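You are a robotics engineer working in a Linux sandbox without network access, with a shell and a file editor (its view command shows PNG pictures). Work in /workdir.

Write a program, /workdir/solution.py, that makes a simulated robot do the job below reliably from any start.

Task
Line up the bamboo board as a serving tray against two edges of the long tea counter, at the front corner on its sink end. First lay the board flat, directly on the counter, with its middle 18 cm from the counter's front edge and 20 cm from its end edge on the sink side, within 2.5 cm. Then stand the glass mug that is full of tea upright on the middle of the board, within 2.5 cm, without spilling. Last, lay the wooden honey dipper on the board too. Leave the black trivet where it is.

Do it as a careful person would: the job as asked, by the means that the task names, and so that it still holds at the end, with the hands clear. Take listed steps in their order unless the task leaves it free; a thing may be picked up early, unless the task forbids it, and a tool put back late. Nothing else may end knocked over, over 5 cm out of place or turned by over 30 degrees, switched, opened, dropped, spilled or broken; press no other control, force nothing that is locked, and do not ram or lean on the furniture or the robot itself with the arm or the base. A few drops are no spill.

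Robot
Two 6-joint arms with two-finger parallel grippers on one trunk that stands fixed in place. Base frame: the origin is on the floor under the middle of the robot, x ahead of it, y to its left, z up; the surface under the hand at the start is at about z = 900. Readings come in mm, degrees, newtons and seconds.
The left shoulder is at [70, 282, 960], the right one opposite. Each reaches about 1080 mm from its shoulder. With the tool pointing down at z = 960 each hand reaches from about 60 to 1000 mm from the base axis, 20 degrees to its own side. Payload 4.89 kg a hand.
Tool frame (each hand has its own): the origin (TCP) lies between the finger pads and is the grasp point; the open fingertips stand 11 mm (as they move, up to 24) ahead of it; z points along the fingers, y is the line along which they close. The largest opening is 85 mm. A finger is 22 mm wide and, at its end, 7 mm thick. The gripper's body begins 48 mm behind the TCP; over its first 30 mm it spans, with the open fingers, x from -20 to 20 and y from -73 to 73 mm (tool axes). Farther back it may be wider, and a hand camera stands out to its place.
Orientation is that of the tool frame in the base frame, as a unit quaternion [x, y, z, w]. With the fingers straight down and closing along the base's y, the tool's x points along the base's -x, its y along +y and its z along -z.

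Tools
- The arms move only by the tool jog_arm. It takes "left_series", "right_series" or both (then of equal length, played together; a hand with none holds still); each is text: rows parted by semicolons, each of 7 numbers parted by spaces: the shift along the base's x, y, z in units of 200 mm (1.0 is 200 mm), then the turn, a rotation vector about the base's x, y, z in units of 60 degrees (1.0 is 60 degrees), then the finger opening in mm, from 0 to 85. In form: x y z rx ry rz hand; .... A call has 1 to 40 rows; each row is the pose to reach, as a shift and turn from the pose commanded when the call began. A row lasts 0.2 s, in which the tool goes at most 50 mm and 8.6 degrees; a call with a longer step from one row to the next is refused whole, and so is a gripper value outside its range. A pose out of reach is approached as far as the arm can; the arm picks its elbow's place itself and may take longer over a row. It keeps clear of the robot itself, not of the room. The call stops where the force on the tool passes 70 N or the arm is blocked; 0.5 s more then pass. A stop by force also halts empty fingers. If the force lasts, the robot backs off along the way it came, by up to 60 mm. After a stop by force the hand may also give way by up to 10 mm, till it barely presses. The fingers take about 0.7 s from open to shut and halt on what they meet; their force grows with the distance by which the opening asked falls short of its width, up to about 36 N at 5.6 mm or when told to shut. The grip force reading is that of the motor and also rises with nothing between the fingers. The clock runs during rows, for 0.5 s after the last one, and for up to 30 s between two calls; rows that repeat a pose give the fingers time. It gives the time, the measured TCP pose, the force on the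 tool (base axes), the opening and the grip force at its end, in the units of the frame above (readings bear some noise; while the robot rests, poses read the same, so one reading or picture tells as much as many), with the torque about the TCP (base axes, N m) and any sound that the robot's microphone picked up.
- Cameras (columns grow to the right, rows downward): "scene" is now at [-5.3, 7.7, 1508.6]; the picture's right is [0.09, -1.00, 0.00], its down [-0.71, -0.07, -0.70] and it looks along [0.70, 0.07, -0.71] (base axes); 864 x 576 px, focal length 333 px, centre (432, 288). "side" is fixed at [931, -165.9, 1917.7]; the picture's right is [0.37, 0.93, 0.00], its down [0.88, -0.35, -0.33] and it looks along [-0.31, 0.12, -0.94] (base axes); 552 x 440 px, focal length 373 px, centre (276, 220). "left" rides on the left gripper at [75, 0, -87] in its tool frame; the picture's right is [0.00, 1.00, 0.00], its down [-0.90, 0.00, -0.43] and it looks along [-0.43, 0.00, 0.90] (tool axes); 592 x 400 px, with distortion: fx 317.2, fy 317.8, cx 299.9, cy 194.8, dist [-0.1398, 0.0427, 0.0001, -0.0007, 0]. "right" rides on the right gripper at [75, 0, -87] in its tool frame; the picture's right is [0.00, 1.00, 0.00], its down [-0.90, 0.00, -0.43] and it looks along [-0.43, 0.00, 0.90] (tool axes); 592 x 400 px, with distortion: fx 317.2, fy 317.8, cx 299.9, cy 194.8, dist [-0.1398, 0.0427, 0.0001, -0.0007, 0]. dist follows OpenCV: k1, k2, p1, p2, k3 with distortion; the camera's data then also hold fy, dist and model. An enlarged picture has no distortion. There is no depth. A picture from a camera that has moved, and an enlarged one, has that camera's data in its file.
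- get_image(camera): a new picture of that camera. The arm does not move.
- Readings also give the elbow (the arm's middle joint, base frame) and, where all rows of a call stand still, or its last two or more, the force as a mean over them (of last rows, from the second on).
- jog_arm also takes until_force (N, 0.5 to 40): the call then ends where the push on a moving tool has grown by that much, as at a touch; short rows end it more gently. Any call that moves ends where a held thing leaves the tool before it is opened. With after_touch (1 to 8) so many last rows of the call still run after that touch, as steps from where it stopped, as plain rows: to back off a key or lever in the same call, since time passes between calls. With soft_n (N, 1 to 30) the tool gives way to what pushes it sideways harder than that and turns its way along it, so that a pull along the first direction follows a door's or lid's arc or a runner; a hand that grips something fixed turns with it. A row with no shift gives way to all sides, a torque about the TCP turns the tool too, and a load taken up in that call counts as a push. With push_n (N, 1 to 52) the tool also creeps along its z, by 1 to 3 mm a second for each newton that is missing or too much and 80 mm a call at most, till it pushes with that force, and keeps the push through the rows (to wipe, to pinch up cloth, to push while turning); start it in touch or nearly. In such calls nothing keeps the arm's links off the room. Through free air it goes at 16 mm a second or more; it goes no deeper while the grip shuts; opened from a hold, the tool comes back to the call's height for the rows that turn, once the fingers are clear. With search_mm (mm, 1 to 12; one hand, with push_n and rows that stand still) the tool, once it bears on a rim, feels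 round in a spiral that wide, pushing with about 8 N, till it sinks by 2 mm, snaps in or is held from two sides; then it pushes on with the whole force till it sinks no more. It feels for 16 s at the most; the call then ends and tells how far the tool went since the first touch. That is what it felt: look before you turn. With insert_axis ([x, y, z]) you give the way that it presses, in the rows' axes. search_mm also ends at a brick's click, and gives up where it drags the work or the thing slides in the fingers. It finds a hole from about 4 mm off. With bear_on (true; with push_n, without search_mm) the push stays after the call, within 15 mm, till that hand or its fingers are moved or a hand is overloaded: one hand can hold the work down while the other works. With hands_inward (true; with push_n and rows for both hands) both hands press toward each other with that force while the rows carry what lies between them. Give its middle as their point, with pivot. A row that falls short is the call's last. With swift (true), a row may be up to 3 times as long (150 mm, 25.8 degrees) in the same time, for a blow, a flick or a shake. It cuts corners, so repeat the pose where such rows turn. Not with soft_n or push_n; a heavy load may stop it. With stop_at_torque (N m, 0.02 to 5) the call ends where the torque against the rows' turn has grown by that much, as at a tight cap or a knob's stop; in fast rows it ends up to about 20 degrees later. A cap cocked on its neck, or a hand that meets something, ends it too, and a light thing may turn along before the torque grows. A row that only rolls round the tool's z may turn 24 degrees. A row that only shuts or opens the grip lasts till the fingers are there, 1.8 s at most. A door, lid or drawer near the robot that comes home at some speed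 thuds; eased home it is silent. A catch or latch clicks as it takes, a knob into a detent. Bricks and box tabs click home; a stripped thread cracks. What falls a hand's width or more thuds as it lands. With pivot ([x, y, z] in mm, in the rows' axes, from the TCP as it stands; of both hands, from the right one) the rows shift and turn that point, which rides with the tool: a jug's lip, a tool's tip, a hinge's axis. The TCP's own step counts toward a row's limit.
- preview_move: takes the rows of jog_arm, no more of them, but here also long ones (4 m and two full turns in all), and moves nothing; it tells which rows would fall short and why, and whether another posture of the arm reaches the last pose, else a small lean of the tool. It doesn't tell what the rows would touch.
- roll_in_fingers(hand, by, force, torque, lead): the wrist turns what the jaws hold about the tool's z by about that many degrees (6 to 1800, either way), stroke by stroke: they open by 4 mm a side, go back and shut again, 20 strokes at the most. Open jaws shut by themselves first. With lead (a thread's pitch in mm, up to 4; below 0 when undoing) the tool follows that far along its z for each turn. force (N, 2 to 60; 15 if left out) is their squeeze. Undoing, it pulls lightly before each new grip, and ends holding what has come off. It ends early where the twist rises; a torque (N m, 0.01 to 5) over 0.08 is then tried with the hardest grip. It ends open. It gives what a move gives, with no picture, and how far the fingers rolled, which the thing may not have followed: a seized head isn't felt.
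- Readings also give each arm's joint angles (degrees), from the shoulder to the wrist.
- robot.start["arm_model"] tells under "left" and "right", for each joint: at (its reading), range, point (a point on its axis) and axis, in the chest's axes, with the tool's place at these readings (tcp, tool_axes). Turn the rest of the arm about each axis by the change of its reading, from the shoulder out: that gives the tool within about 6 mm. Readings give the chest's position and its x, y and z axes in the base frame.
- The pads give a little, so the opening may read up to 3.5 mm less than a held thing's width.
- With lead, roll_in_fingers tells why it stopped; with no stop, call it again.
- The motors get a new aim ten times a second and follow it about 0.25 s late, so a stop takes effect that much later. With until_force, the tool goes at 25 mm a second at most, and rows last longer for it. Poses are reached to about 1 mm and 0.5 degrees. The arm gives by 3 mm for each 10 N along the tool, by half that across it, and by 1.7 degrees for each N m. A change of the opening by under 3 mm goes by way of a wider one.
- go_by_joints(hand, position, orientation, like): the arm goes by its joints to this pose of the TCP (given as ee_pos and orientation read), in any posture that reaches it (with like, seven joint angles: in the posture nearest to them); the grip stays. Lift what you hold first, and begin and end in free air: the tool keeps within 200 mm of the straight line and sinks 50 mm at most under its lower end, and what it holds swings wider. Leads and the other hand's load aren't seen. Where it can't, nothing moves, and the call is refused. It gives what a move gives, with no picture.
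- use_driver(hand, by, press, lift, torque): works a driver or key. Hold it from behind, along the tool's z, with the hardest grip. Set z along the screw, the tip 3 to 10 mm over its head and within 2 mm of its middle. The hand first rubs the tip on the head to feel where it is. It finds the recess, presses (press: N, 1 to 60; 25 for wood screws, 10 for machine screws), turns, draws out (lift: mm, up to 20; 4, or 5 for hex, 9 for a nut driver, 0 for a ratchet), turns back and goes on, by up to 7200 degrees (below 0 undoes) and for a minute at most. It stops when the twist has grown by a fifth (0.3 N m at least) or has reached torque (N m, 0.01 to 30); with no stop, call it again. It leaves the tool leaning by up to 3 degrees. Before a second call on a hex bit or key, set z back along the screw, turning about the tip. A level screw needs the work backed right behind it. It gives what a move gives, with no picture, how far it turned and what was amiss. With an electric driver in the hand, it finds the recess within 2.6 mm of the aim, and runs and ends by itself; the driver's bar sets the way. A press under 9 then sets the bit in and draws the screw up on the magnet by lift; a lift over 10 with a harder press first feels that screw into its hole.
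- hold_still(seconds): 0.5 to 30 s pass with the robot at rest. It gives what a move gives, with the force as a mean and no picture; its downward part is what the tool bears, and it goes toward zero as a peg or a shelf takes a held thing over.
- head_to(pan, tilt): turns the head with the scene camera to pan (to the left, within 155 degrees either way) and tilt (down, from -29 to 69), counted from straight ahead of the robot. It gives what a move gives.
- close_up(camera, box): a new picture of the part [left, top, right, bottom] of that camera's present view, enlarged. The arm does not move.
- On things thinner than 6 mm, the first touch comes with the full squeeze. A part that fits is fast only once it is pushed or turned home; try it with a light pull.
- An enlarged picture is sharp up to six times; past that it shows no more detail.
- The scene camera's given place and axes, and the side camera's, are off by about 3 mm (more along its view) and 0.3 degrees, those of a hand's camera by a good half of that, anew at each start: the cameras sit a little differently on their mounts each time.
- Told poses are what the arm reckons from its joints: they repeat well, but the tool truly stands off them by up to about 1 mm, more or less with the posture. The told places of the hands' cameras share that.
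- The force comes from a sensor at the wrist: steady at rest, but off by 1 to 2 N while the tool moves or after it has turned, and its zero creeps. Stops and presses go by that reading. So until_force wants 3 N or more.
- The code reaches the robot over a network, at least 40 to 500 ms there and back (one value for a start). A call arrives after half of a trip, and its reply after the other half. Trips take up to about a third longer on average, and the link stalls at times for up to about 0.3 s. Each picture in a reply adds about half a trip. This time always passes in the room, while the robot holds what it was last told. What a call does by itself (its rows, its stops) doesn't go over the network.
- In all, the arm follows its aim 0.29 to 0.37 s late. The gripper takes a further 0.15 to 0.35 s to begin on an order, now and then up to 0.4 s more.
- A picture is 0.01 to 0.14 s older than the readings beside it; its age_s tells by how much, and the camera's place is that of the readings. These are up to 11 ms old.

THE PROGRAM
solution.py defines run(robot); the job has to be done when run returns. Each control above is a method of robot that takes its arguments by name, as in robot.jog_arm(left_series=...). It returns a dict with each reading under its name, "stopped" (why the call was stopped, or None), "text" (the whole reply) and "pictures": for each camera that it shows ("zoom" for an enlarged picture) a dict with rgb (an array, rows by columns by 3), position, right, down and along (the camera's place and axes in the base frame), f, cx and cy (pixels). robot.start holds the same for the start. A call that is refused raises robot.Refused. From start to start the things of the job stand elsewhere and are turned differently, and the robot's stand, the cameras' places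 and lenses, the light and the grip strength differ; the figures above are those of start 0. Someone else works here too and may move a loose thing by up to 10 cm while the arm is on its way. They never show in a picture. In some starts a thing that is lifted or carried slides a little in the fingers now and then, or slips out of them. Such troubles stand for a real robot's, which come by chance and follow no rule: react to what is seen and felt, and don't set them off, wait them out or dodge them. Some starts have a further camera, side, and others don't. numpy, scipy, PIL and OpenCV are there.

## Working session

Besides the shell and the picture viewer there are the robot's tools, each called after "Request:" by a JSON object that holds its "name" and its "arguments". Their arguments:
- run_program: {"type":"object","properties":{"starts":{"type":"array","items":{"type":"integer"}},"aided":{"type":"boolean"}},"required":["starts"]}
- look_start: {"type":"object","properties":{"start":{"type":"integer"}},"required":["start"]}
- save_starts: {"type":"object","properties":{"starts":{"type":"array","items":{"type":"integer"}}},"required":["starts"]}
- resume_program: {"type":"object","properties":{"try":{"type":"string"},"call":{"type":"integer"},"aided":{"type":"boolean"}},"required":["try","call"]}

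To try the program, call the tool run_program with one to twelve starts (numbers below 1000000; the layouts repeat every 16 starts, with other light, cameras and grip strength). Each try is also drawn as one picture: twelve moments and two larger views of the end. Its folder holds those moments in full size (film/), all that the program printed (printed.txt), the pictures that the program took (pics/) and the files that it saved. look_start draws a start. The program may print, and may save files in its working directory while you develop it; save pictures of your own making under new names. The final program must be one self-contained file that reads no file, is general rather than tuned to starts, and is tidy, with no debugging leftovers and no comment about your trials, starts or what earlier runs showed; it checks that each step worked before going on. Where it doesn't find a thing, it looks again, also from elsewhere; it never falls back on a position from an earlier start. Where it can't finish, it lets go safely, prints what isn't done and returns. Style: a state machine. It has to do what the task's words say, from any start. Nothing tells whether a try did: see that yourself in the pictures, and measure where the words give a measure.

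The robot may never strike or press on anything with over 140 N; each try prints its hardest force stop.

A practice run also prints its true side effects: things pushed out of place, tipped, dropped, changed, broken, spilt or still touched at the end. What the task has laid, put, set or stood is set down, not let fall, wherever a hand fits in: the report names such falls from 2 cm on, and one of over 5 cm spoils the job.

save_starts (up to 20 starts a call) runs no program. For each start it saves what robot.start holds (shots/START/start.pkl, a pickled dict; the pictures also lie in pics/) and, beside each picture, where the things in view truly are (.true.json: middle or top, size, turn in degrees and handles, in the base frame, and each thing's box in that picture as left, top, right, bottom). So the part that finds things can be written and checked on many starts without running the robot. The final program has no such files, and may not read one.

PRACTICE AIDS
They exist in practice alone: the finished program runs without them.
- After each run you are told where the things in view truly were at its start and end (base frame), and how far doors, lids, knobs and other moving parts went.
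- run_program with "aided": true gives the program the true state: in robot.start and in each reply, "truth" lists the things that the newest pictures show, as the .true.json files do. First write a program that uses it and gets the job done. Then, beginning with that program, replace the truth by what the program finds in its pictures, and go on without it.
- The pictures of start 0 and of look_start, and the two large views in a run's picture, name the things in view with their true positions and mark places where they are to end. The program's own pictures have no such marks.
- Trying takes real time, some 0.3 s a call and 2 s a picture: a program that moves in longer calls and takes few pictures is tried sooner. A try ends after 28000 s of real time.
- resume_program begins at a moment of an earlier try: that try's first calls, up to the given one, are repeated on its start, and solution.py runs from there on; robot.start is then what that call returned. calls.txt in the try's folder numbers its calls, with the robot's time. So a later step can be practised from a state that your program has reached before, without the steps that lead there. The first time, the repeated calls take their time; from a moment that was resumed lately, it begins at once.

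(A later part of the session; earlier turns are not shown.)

View /workdir/pics/m0.png

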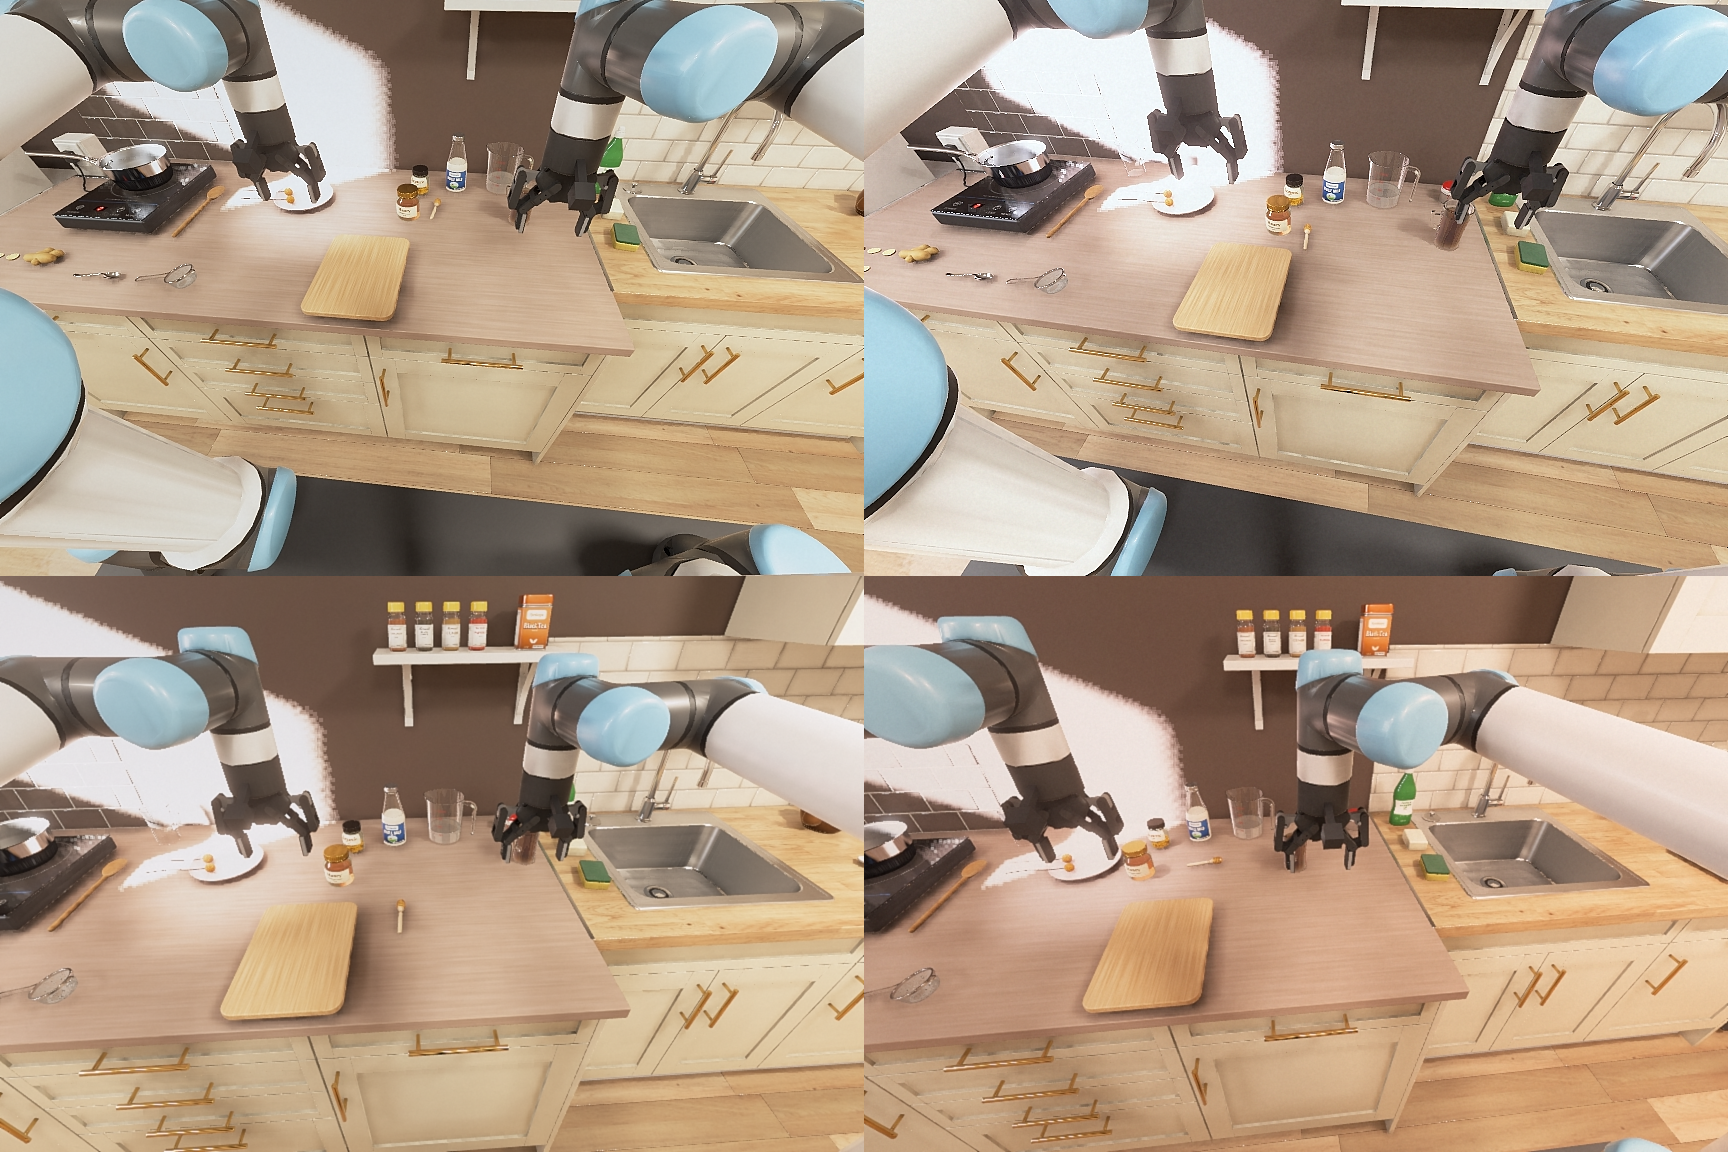

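View /workdir/pics/m1.png

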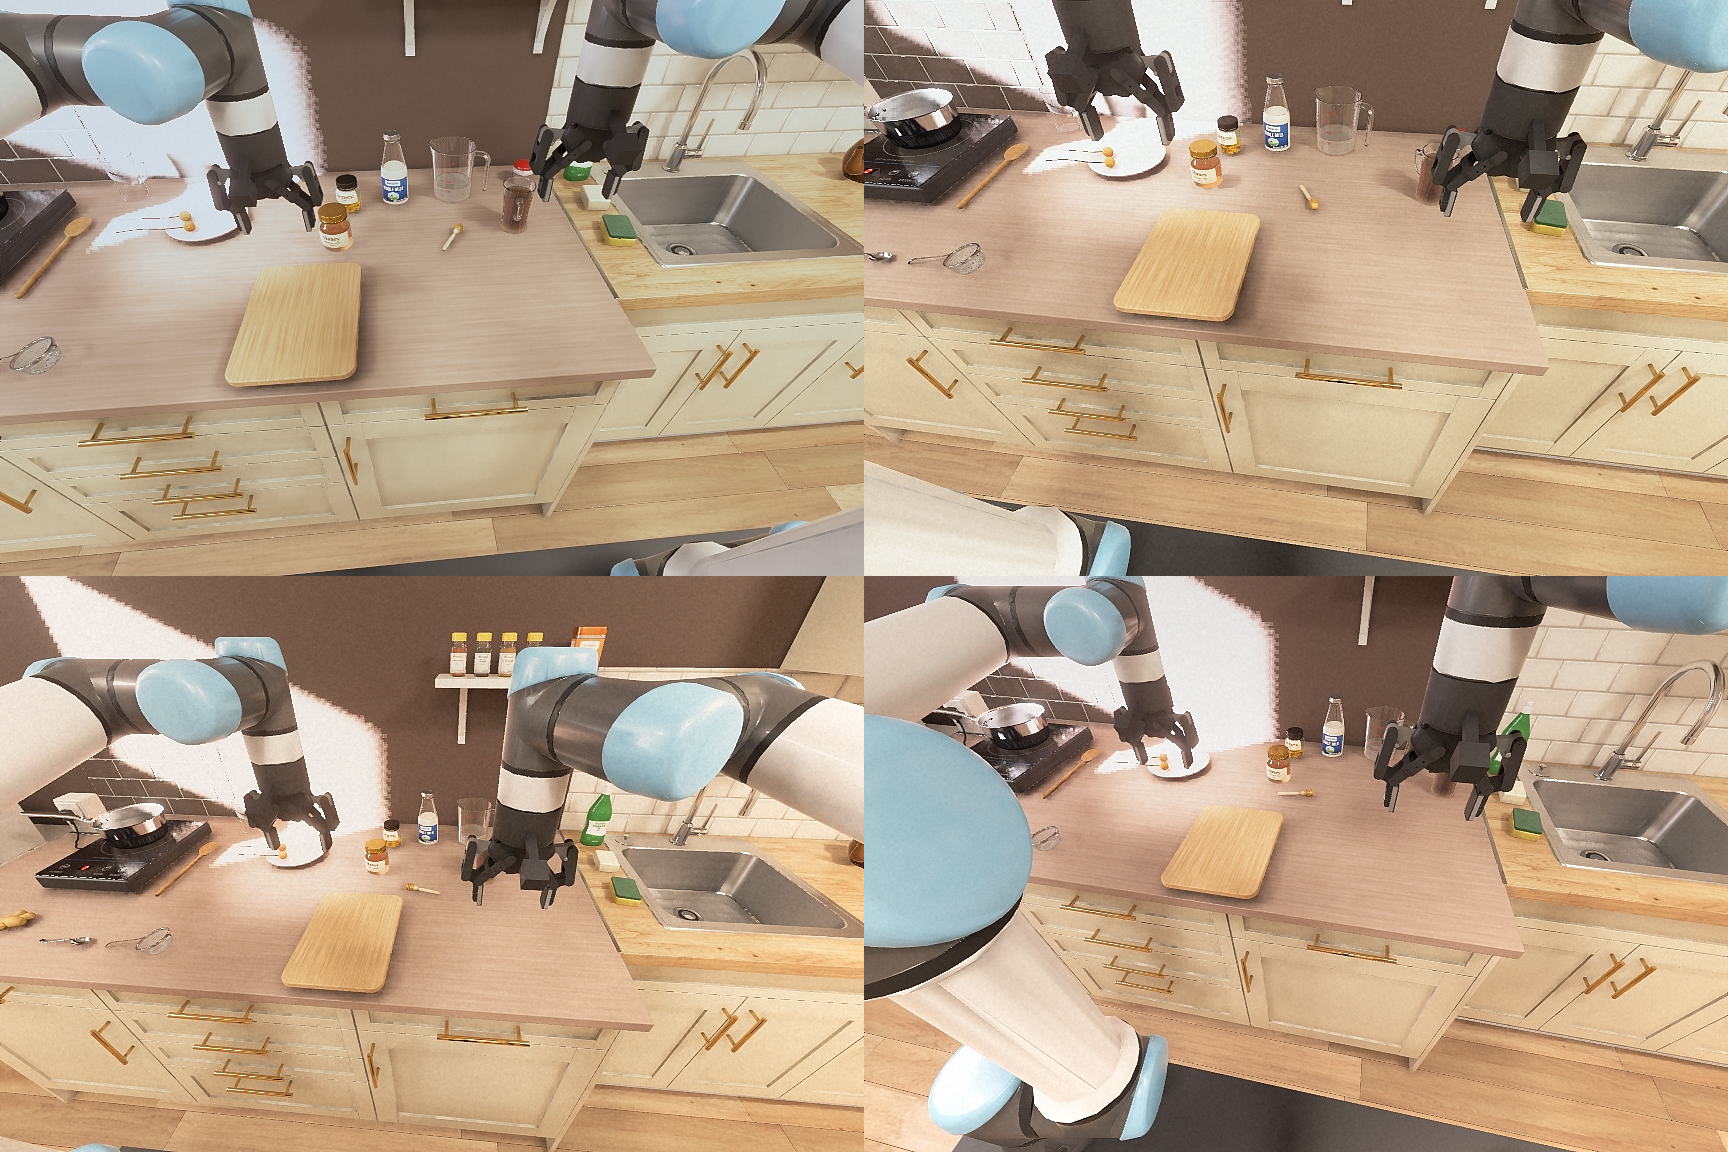

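View /workdir/pics/m2.png

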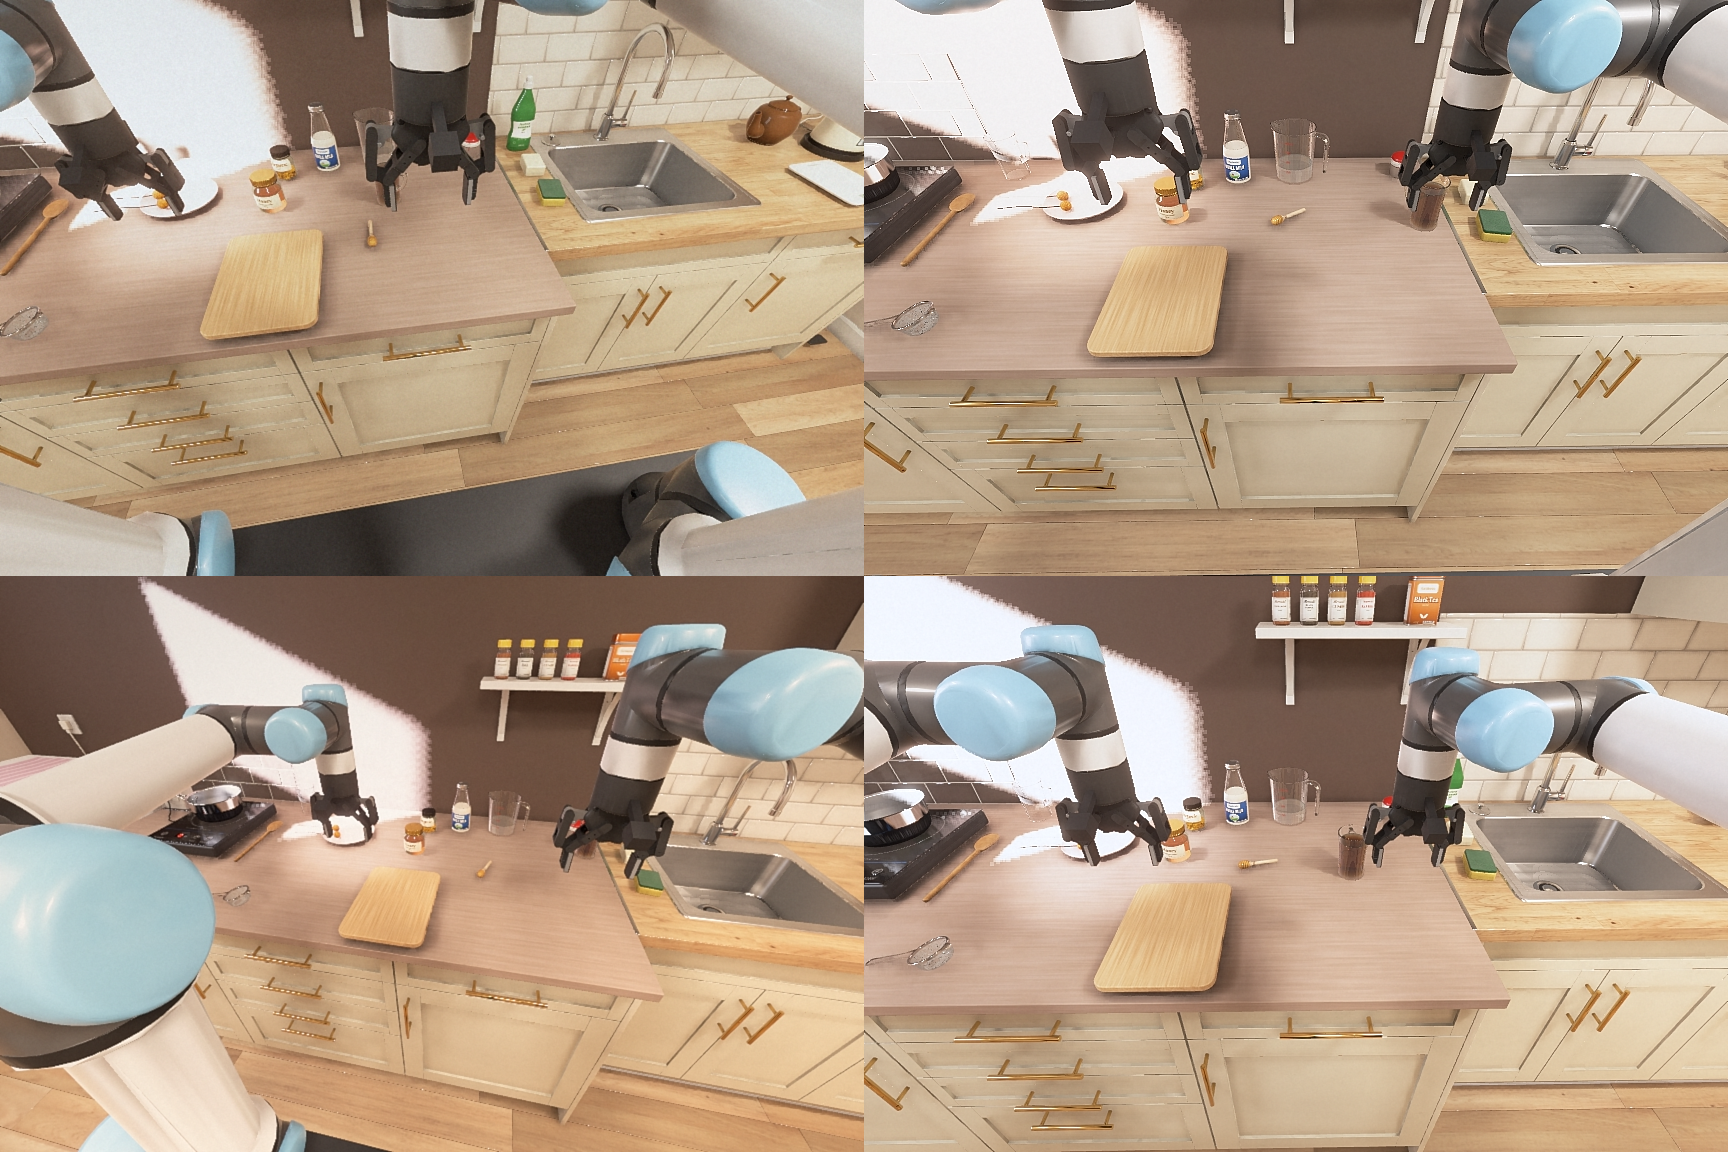

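View /workdir/pics/m3.png

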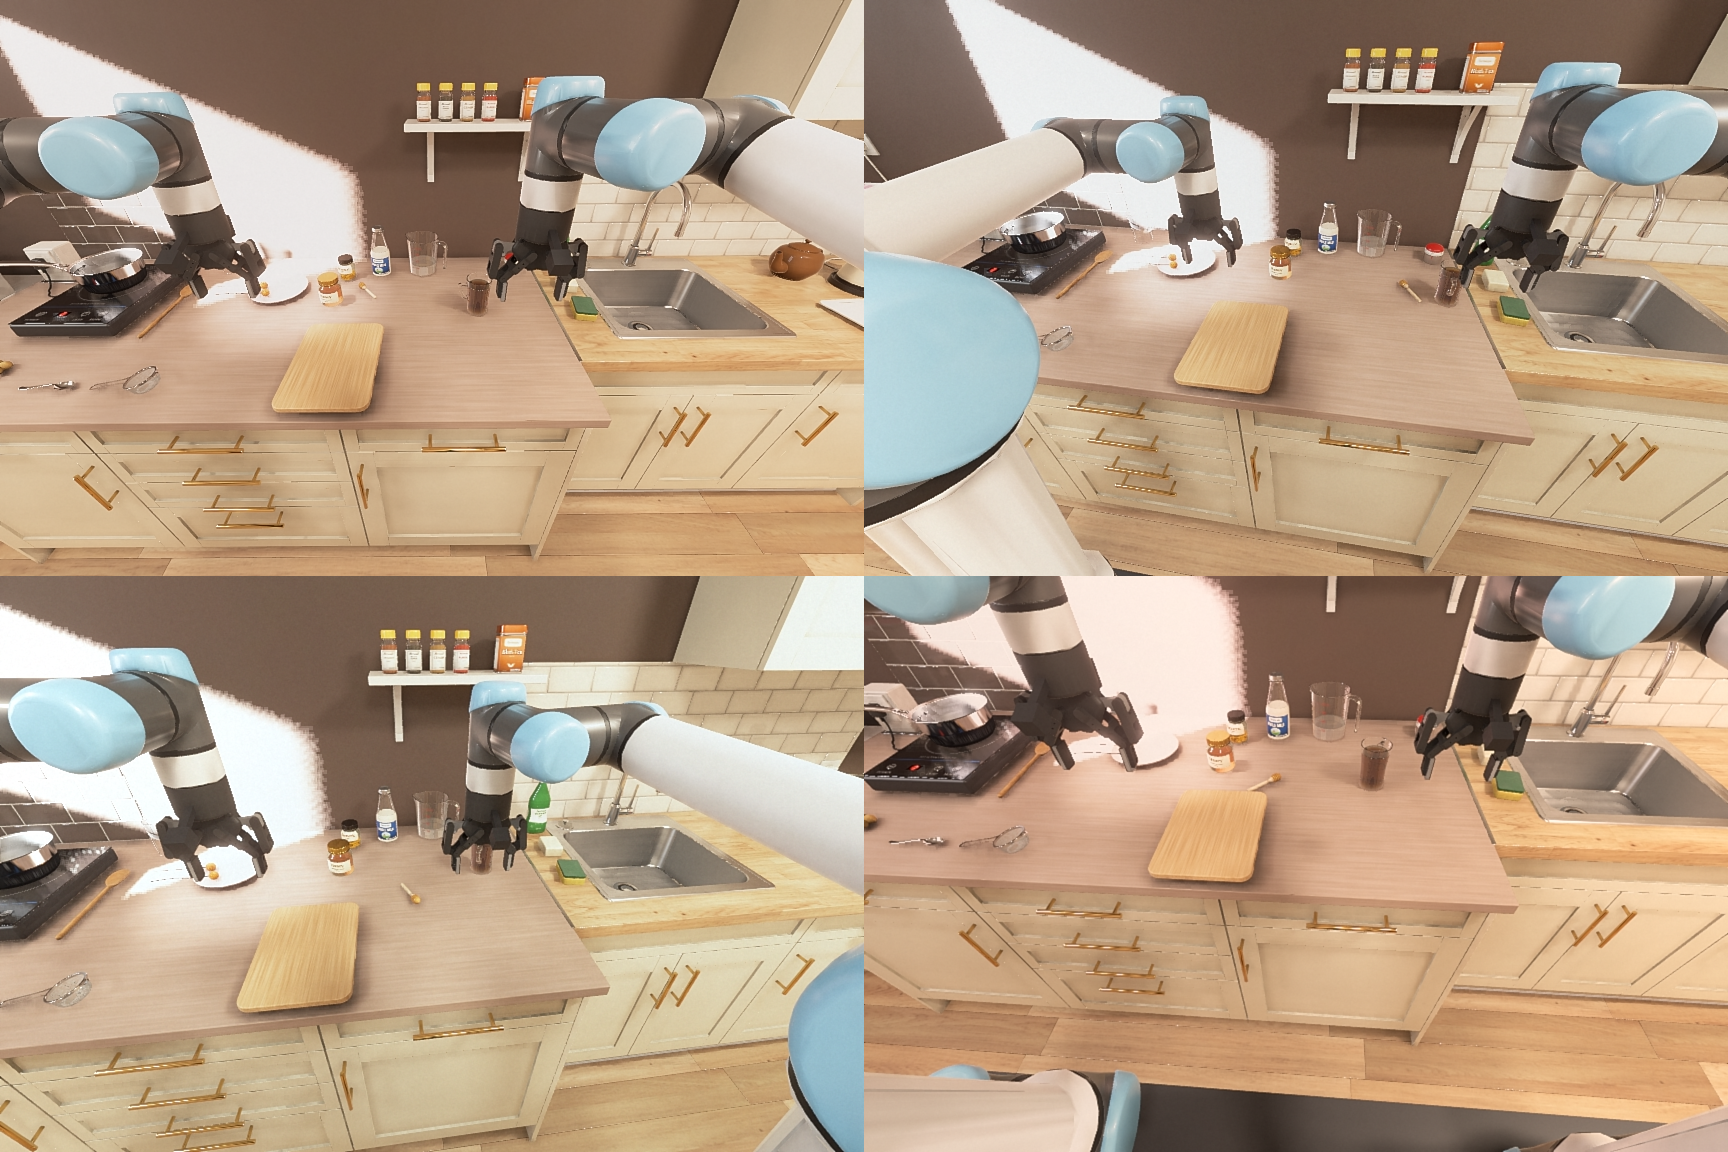

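```bash
mkdir -p /workdir/dev; cd /workdir; cat > dev/lib0.py <<'E'
import pickle, time
import numpy as np, cv2
from scipy.spatial.transform import Rotation as Rot

def frame(heading, pitch, roll=0.0):
    h, p = np.radians([heading, pitch])
    z = np.array([np.cos(h)*np.cos(p), np.sin(h)*np.cos(p), -np.sin(p)])
    y = np.array([-np.sin(h), np.cos(h), 0])
    return np.column_stack([np.cross(y, z), y, z]) @ Rot.from_euler('z', roll, degrees=True).as_matrix()

class Bot:
    def __init__(s, robot):
        s.r = robot; s.last = robot.start; s.cmd = {}; s.op = {}
        for h in ('left', 'right'):
            s.cmd[h] = s.pose(h); s.op[h] = min(85, s.last[h+'_opening'])
        s.T = {}; s.note(robot.start); s.n = 0
    def note(s, r):
        for t in r.get('truth', []) or []:
            s.T[t['name']+('_top' if 'top' in t else '')] = t
    def pose(s, h):
        return np.array(s.last[h+'_ee_pos']), Rot.from_quat(s.last[h+'_orientation']).as_matrix()
    def move(s, goals, step=40, turn=7, hold=0, **kw):
        D = {}; n = 1
        for h, (p, R, o) in goals.items():
            p0, R0 = s.cmd[h]
            dp = np.zeros(3) if p is None else np.array(p, float)-p0
            dr = np.zeros(3) if R is None else Rot.from_matrix(R@R0.T).as_rotvec(degrees=True)
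            if o is not None: s.op[h] = o
            D[h] = dp, dr
            n = max(n, int(np.ceil(np.linalg.norm(dp)/step)), int(np.ceil(np.linalg.norm(dr)/turn)))
        ts = [(i+1)/n for i in range(n)]+[1]*hold
        t0 = 0
        while ts:
            part, ts = ts[:40], ts[40:]
            a = {h+'_series': ';'.join(' '.join('%.5f' % v for v in [*(dp*(t-t0)/200), *(dr*(t-t0)/60), s.op[h]]) for t in part) for h, (dp, dr) in D.items()}
            s.last = s.r.jog_arm(**a, **kw); s.note(s.last); t0 = part[-1]
            if s.last['stopped']: break
        for h, (dp, dr) in D.items():
            p0, R0 = s.cmd[h]
            s.cmd[h] = p0+dp, Rot.from_rotvec(dr, degrees=True).as_matrix()@R0
            e = s.pose(h)[0]-s.cmd[h][0]
            print(' t=%.1f' % s.last['time'], h, s.last[h+'_ee_pos'], 'err', e.round(1), Rot.from_matrix(s.pose(h)[1]@s.cmd[h][1].T).as_rotvec(degrees=True).round(1), 'F', s.last[h+'_force'], 'M', s.last[h+'_moment'], 'op', s.last[h+'_opening'], s.last[h+'_gripper_force'], s.last[h+'_joint angles'], s.last['stopped'])
            if s.last['stopped'] or np.linalg.norm(e) > 6 or 'push_n' in kw: s.cmd[h] = s.pose(h)
        return s.last
    def pic(s, cam, name, box=None):
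        r = s.r.get_image(camera=cam) if box is None else s.r.close_up(camera=cam, box=[int(v) for v in box])
        s.note(r)
        p = r['pictures'][cam if box is None else 'zoom']
        pickle.dump((p, r.get('truth')), open(name+'.pkl', 'wb'))
        cv2.imwrite(name+'.png', p['rgb'][..., ::-1])
        return p
def proj(p, X):
    d = np.array(X, float)-p['position']
    return np.array([p['cx']+p['f']*(d@p['right'])/(d@p['along']), p['cy']+p['f']*(d@p['down'])/(d@p['along'])])
E
cat dev/lib0.py > solution.py; cat >> solution.py <<'E'
def run(robot):
    import os; print(os.getcwd())
    b = Bot(robot)
    print(robot.start.get('truth'))
    r = b.move({'left': ([430, 520, 1200], frame(0, 90), 85), 'right': ([430, -520, 1200], frame(0, 90), 85)})
    print(r['text'], list(r), list(r.get('pictures', {})))
    r = robot.head_to(pan=0, tilt=42); print(list(r.get('pictures', {})))
    p = b.pic('scene', 'scene')
    z = b.pic('scene', 'scene_z', [232, 150, 632, 417]); print({k: (v if k != 'rgb' else v.shape) for k, v in z.items()})
    m = np.array(b.T['glass mug']['centre']); u = proj(p, m)
    z = b.pic('scene', 'scene_mug', [u[0]-40, u[1]-40, u[0]+40, u[1]+40]); print({k: (v if k != 'rgb' else v.shape) for k, v in z.items()})
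    bd = np.array(b.T['bamboo board']['centre'])
    b.move({'left': (bd+[0, 0, 260], frame(0, 90, 90), 85), 'right': ([600, -250, 1250], frame(0, 90, -90), 85)})
    b.pic('left', 'l_top'); b.pic('right', 'r_top')
    R = frame(0, 55)
    b.move({'right': (m+[0, 0, 40]-R[:, 2]*100, R, 85), 'left': (bd+[-250, 0, 0], frame(0, 50), 85)})
    b.pic('left', 'l_front'); p = b.pic('right', 'r_mug')
    z = b.pic('right', 'r_mug_z', [150, 0, 450, 400]); print({k: (v if k != 'rgb' else v.shape) for k, v in z.items()})
    b.move({'right': (m+[-110, 0, 0], frame(0, 45), 85)})
    b.pic('right', 'r_mug_low_z', [150, 0, 450, 400])
    b.move({'right': (m+[0, 0, 40]-R[:, 2]*140, frame(0, 55, -90), 85)})
    b.move({'right': (m+[0, 0, 40]-R[:, 2]*100, frame(-20, 55, -180), 85)})
    b.pic('right', 'r_mug2')
    b.pic('scene', 'scene2')
E
```

```text
(no output)
```

Request:
{"name": "run_program", "arguments": {"starts": [1], "aided": true}}

```text
start 1: the program ran to its end; ended at 22 s after 18 calls; force stops 0; side effects: none; picture: runs/002_start1/film.png
truly, at the start (base frame, mm): bamboo board middle [560.0, 250.0, 925.0], turned -90.0 degrees; tea counter top [780.0, 550.0, 900.0], turned -90.0 degrees; glass mug middle [847.0, -268.0, 961.0], turned 87.0 degrees; bamboo board top [560.0, 250.0, 933.0], turned -93.0 degrees; honey dipper middle [801.0, 117.0, 908.0], turned 3.0 degrees; gold jar lid middle [835.0, 205.0, 992.0], turned -102.0 degrees
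truly, at the end (base frame, mm): bamboo board middle [560.0, 250.0, 925.0], turned -90.0 degrees; tea counter top [780.0, 550.0, 900.0], turned -90.0 degrees; glass mug middle [847.0, -268.0, 961.0], turned 87.0 degrees; bamboo board top [560.0, 250.0, 933.0], turned -93.0 degrees; honey dipper middle [801.0, 117.0, 908.0], turned 3.0 degrees; sponge middle [800.0, -490.0, 916.0]; block of dish soap middle [955.0, -490.0, 917.0], turned -6.0 degrees; measuring jug middle [1045.0, -115.0, 972.0], turned -115.0 degrees; dial middle [1090.0, -320.0, 948.0], turned to 0.0 degrees (shut 0.0, open 355.0); kitchen timer middle [1090.0, -320.0, 917.0], turned -110.0 degrees; tea cupboard drawer middle [642.0, -75.0, 779.0], slid to 0.0 (shut 0.0, open 475.0); washing-up liquid middle [1100.0, -490.0, 1012.0], turned -85.0 degrees; lid middle [1035.0, 60.0, 1085.0], turned -100.0 degrees; glass milk bottle middle [1035.0, 60.0, 994.0], turned -100.0 degrees
truly, parts that move: dial turns from 0 (shut) to 355 (open) degrees: 0 at the start, 0 to 0 on the way, 0 at the end; tea cupboard drawer slides from 0 (shut) to 475 (open) mm: 0 at the start, 0 to 0 on the way, 0 at the end
ee_pos', 'left_orientation', 'left_force', 'left_moment', 'left_opening', 'left_gripper_force', 'left_joint angles', 'left_elbow', 'right_ee_pos', 'right_orientation', 'right_force', 'right_moment', 'right_opening', 'right_gripper_force', 'right_joint angles', 'right_elbow', "left joints allow a turn about the tool's z of", "right joints allow a turn about the tool's z of", 'chest position', 'chest axes', 'head pan, tilt', 'truth', 'pictures'] []
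[]
{'position': array([  -2.4,    0. , 1513.3]), 'right': array([-3.e-04, -1.e+00,  0.e+00]), 'down': array([-6.694e-01,  2.000e-04, -7.429e-01]), 'along': array([ 7.429e-01, -2.000e-04, -6.694e-01]), 'f': 744.5, 'cx': 432.0, 'cy': 297.7, 'age_s': 0.038, 'rgb': (576, 864, 3)}
{'position': array([  -2.4,    0. , 1513.3]), 'right': array([-3.e-04, -1.e+00,  0.e+00]), 'down': array([-6.694e-01,  2.000e-04, -7.429e-01]), 'along': array([ 7.429e-01, -2.000e-04, -6.694e-01]), 'f': 2484.7, 'cx': -230.4, 'cy': 684.0, 'age_s': 0.028, 'rgb': (576, 864, 3)}
 t=8.4 left [559.5, 249.4, 1184.8] err [-0.5 -0.6 -0.2] [-0.   0.2 -0.2] F [1.2, -0.5, 1.4] M [0.01, -0.02, -0.04] op 85.3 0.0 [4.2, 3.0, 0.0, 80.8, 83.5, 90.0, -86.0] None
 t=8.4 right [600.1, -249.0, 1250.1] err [0.1 1.  0.1] [-0.1  0.2  0.2] F [-0.4, 3.1, -2.3] M [-0.4, -0.14, 0.02] op 85.3 0.1 [3.9, 10.4, 0.0, 62.6, 72.8, 90.0, -86.3] None
 t=12.6 right [776.0, -266.4, 1094.5] err [-13.6   1.6  11.6] [-2.   2.1  6.2] F [-0.5, -1.0, -1.4] M [0.1, -0.18, 0.02] op 85.3 0.0 [1.1, 17.9, 0.0, 90.0, 140.8, 88.8, -5.3] None
 t=12.6 left [340.5, 250.4, 956.7] err [30.5  0.4 31.7] [  4.    3.8 -10.5] F [-0.7, 2.0, 0.8] M [-0.24, -0.05, -0.17] op 85.3 0.0 [8.2, -36.8, 0.0, 158.6, 157.8, 91.4, -4.2] None
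{'position': array([ 665.6, -278.4, 1127.9]), 'right': array([-0.1093,  0.9935, -0.0325]), 'down': array([0.5191, 0.085 , 0.8505]), 'along': array([ 0.8476,  0.0761, -0.525 ]), 'f': 291.6, 'cx': 295.5, 'cy': 193.8, 'age_s': 0.047, 'rgb': (399, 592, 3)}
 t=15.0 right [736.3, -267.9, 961.7] err [-0.7  0.1  0.7] [-0.2 -0.3 -0.1] F [0.1, -1.9, -1.6] M [0.17, -0.14, 0.13] op 85.3 0.1 [2.1, 24.0, 0.0, 113.2, 182.4, 91.7, 1.4] None
 t=18.7 right [766.9, -267.7, 1115.6] err [ 0.2  0.3 -0.1] [ 0.  -0.2 -0.2] F [-1.5, 1.8, -3.8] M [-0.24, -0.59, -0.2] op 85.3 0.2 [1.9, 15.7, 0.0, 91.1, 142.0, 91.1, -88.4] None
 t=21.7 right [790.3, -268.3, 1083.2] err [ 0.7 -0.3  0.3] [ 0.1 -0.1  0. ] F [-1.2, 4.3, -2.8] M [-0.59, -0.48, -0.28] op 85.3 0.0 [6.1, 22.3, 0.0, 86.4, 141.0, 104.5, -158.1] None
```

```bash
cd /workdir; ls -R runs/002_start1 | head -70; sed -n '1p;3,32p' runs/002_start1/printed.txt | cut -c1-330; cut -c1-150 runs/002_start1/calls.txt | head -8
```

```text
runs/002_start1:
calls.txt
film
film.png
l_front.pkl
l_front.png
l_top.pkl
l_top.png
pics
printed.txt
r_mug.pkl
r_mug.png
r_mug2.pkl
r_mug2.png
r_mug_low_z.pkl
r_mug_low_z.png
r_mug_z.pkl
r_mug_z.png
r_top.pkl
r_top.png
scene.pkl
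scene.png
scene2.pkl
scene2.png
scene_mug.pkl
scene_mug.png
scene_z.pkl
scene_z.png
solution.py

runs/002_start1/film:
00_0s.png
01_0s.png
02_4s.png
03_4s.png
04_13s.png
05_13s.png
06_19s.png
07_19s.png
08_22s.png
09_22s.png
10_22s.png
11_22s.png

runs/002_start1/pics:
000_left.json
000_left.png
000_right.json
000_right.png
000_scene.json
000_scene.png
000_side.json
000_side.png
003_scene.json
003_scene.png
004_zoom.json
004_zoom.png
005_zoom.json
005_zoom.png
007_left.json
007_left.png
008_right.json
008_right.png
011_left.json
011_left.png
012_right.json
012_right.png
013_zoom.json
013_zoom.png
015_zoom.json
/workdir/runs/002_start1
 t=2.5 left [429.7, 519.6, 1199.8] err [-0.3 -0.4 -0.2] [-0.1  0.  -0. ] F [-0.1, -0.4, -0.2] M [0.05, -0.02, 0.0] op 85.3 0.0 [-35.6, -17.2, 0.0, 96.1, 78.8, 89.9, -35.7] None
 t=2.5 right [429.7, -519.9, 1199.6] err [-0.3  0.1 -0.4] [ 0.2  0.1 -0.1] F [0.1, 0.2, 0.5] M [-0.02, 0.02, 0.01] op 85.3 0.0 [-35.7, -17.1, 0.0, 96.0, 78.7, 89.9, -35.6] None
time: 2.5
left_ee_pos: [429.7, 519.6, 1199.8]
left_orientation: [0.0, 1.0, -0.001, 0.0]
left_force: [-0.1, -0.4, -0.2]
left_moment: [0.05, -0.02, 0.0]
left_opening: 85.3
left_gripper_force: 0.0
left_joint angles: [-35.6, -17.2, 0.0, 96.1, 78.8, 89.9, -35.7]
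left_elbow: [-38.0, 340.8, 1366.1]
right_ee_pos: [429.7, -519.9, 1199.6]
right_orientation: [0.001, 1.0, 0.002, -0.001]
right_force: [0.1, 0.2, 0.5]
right_moment: [-0.02, 0.02, 0.01]
right_opening: 85.3
right_gripper_force: 0.0
right_joint angles: [-35.7, -17.1, 0.0, 96.0, 78.7, 89.9, -35.6]
right_elbow: [-38.0, -341.0, 1366.1]
left joints allow a turn about the tool's z of: [140.0, -210.0]
right joints allow a turn about the tool's z of: [210.0, -140.0]
chest position: [0.0, -0.0, 960.0]
chest axes: [[1.0, 0.0, 0.0], [0.0, 1.0, 0.0001], [0.0, -0.0001, 1.0]]
head pan, tilt: [9.5, 44.8] ['stopped', 'text', 'time', 'left_ee_pos', 'left_orientation', 'left_force', 'left_moment', 'left_opening', 'left_gripper_force', 'left_joint angles', 'left_elbow', 'right_ee_pos', 'right_orientation', 'right_force', 'right_moment', 'right_opening', 'right_gripper_force', 'right_joint angles', 'right_
[]
{'position': array([  -2.4,    0. , 1513.3]), 'right': array([-3.e-04, -1.e+00,  0.e+00]), 'down': array([-6.694e-01,  2.000e-04, -7.429e-01]), 'along': array([ 7.429e-01, -2.000e-04, -6.694e-01]), 'f': 744.5, 'cx': 432.0, 'cy': 297.7, 'age_s': 0.038, 'rgb': (576, 864, 3)}
{'position': array([  -2.4,    0. , 1513.3]), 'right': array([-3.e-04, -1.e+00,  0.e+00]), 'down': array([-6.694e-01,  2.000e-04, -7.429e-01]), 'along': array([ 7.429e-01, -2.000e-04, -6.694e-01]), 'f': 2484.7, 'cx': -230.4, 'cy': 684.0, 'age_s': 0.028, 'rgb': (576, 864, 3)}
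 t=8.4 left [559.5, 249.4, 1184.8] err [-0.5 -0.6 -0.2] [-0.   0.2 -0.2] F [1.2, -0.5, 1.4] M [0.01, -0.02, -0.04] op 85.3 0.0 [4.2, 3.0, 0.0, 80.8, 83.5, 90.0, -86.0] None
 t=8.4 right [600.1, -249.0, 1250.1] err [0.1 1.  0.1] [-0.1  0.2  0.2] F [-0.4, 3.1, -2.3] M [-0.4, -0.14, 0.02] op 85.3 0.1 [3.9, 10.4, 0.0, 62.6, 72.8, 90.0, -86.3] None
 t=12.6 right [776.0, -266.4, 1094.5] err [-13.6   1.6  11.6] [-2.   2.1  6.2] F [-0.5, -1.0, -1.4] M [0.1, -0.18, 0.02] op 85.3 0.0 [1.1, 17.9, 0.0, 90.0, 140.8, 88.8, -5.3] None
1 2.5 s jog_arm
2 3.8 s head_to
3 4.0 s get_image
4 4.4 s close_up
5 4.9 s close_up
6 8.4 s jog_arm
7 8.6 s get_image
8 8.9 s get_image
```

```bash
cd /workdir; cat > dev/mont.py <<'E'
import sys
from PIL import Image, ImageDraw
out,cols,w=sys.argv[1],int(sys.argv[2]),int(sys.argv[3]); fs=sys.argv[4:]
ims=[Image.open(f).convert('RGB') for f in fs]
h=max(int(i.height*w/i.width) for i in ims)
M=Image.new('RGB',(cols*w,h*((len(ims)+cols-1)//cols)))
for k,i in enumerate(ims):
    i=i.resize((w,int(i.height*w/i.width)),Image.LANCZOS); ImageDraw.Draw(i).text((2,2),fs[k][-34:],fill=(0,0,255))
    M.paste(i,((k%cols)*w,(k//cols)*h))
M.save(out)
E
cd runs/002_start1; python3 ../../dev/mont.py ../../pics/a.png 3 592 scene_z.png scene_mug.png l_top.png r_top.png l_front.png r_mug.png r_mug_low_z.png r_mug2.png scene2.png
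```

```text
(no output)
```

View /workdir/pics/a.png

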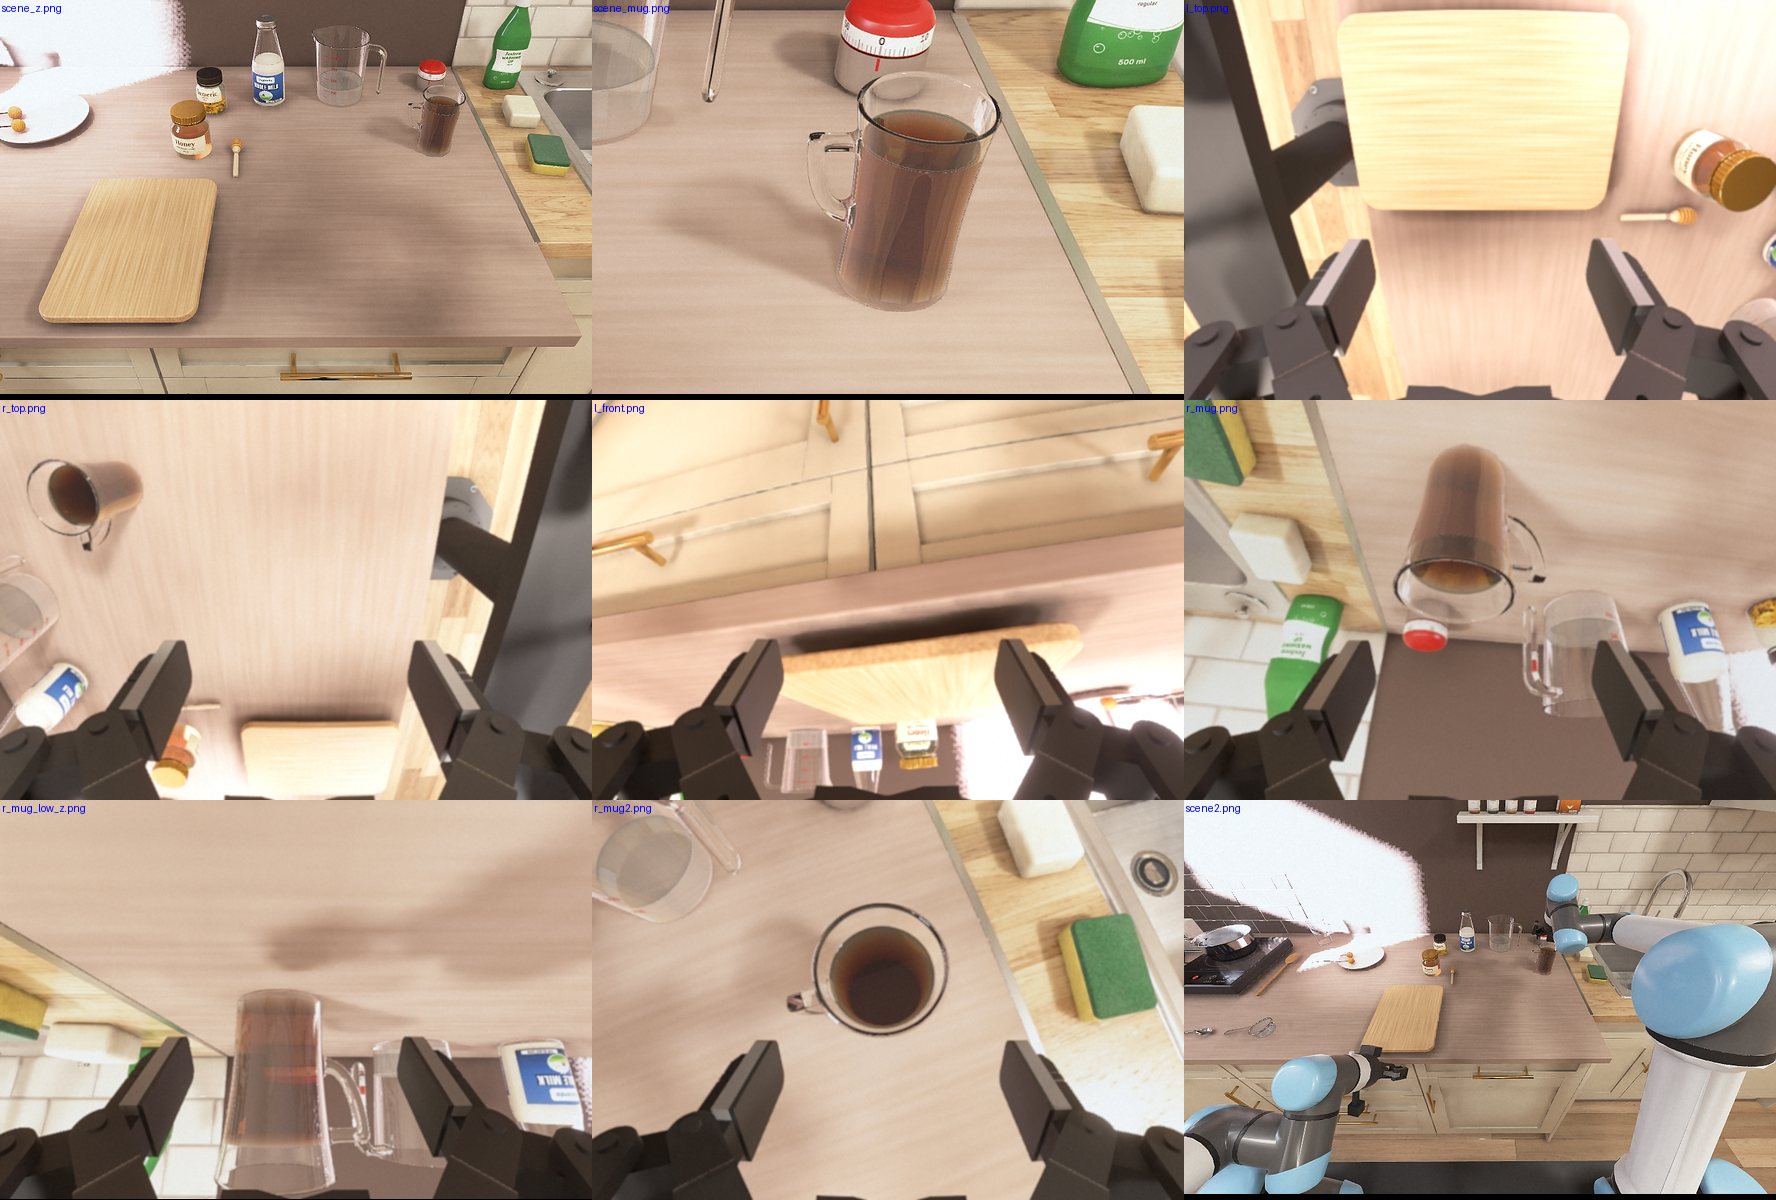

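```bash
cd /workdir; cat > dev/vis0.py <<'E'
import pickle, numpy as np, cv2
def load(f): return pickle.load(open(f,'rb'))
def project(p,X):
    d=np.asarray(X,float)-p['position']; z=d@p['along']; x=d@p['right']/z; y=d@p['down']/z
    if 'dist' in p:
        k1,k2,p1,p2,k3=p['dist']; r=x*x+y*y; g=1+r*(k1+r*(k2+r*k3))
        x,y=x*g+2*p1*x*y+p2*(r+2*x*x),y*g+p1*(r+2*y*y)+2*p2*x*y
    return np.stack([p['cx']+p['f']*x,p['cy']+p.get('fy',p['f'])*y],-1)
def plane(p,o,a,b,na,nb,s):
    A,B=np.meshgrid(np.arange(*na,s),np.arange(*nb,s))
    X=np.array(o,float)+A[...,None]*np.array(a)+B[...,None]*np.array(b)
    u=project(p,X).astype(np.float32)
    im=cv2.remap(p['rgb'],u[...,0],u[...,1],cv2.INTER_CUBIC)
    for v in range(na[0],na[1],10):
        for w in range(nb[0],nb[1],10):
            cv2.circle(im,(int((v-na[0])/s),int((w-nb[0])/s)),1,(0,0,255) if v%50 and w%50 else (0,200,0),-1)
    return im
E
python3 - <<'E'
import sys; sys.path.insert(0,'dev')
from vis0 import *
D='runs/002_start1/'
m=np.array([847,-268,900.])
a=plane(load(D+'r_mug2.pkl')[0],m+[0,0,121],[0,-1,0],[-1,0,0],(-70,70),(-70,70),.3)
b=plane(load(D+'r_mug_low_z.pkl')[0],m,[0,-1,0],[0,0,-1],(-70,70),(-130,10),.3)
c=plane(load(D+'l_top.pkl')[0],[801,117,908],[0,-1,0],[-1,0,0],(-70,70),(-70,70),.3)
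cv2.imwrite('pics/a.png',np.hstack([a,b,c])[...,::-1])
E
```

```text
(no output)
```

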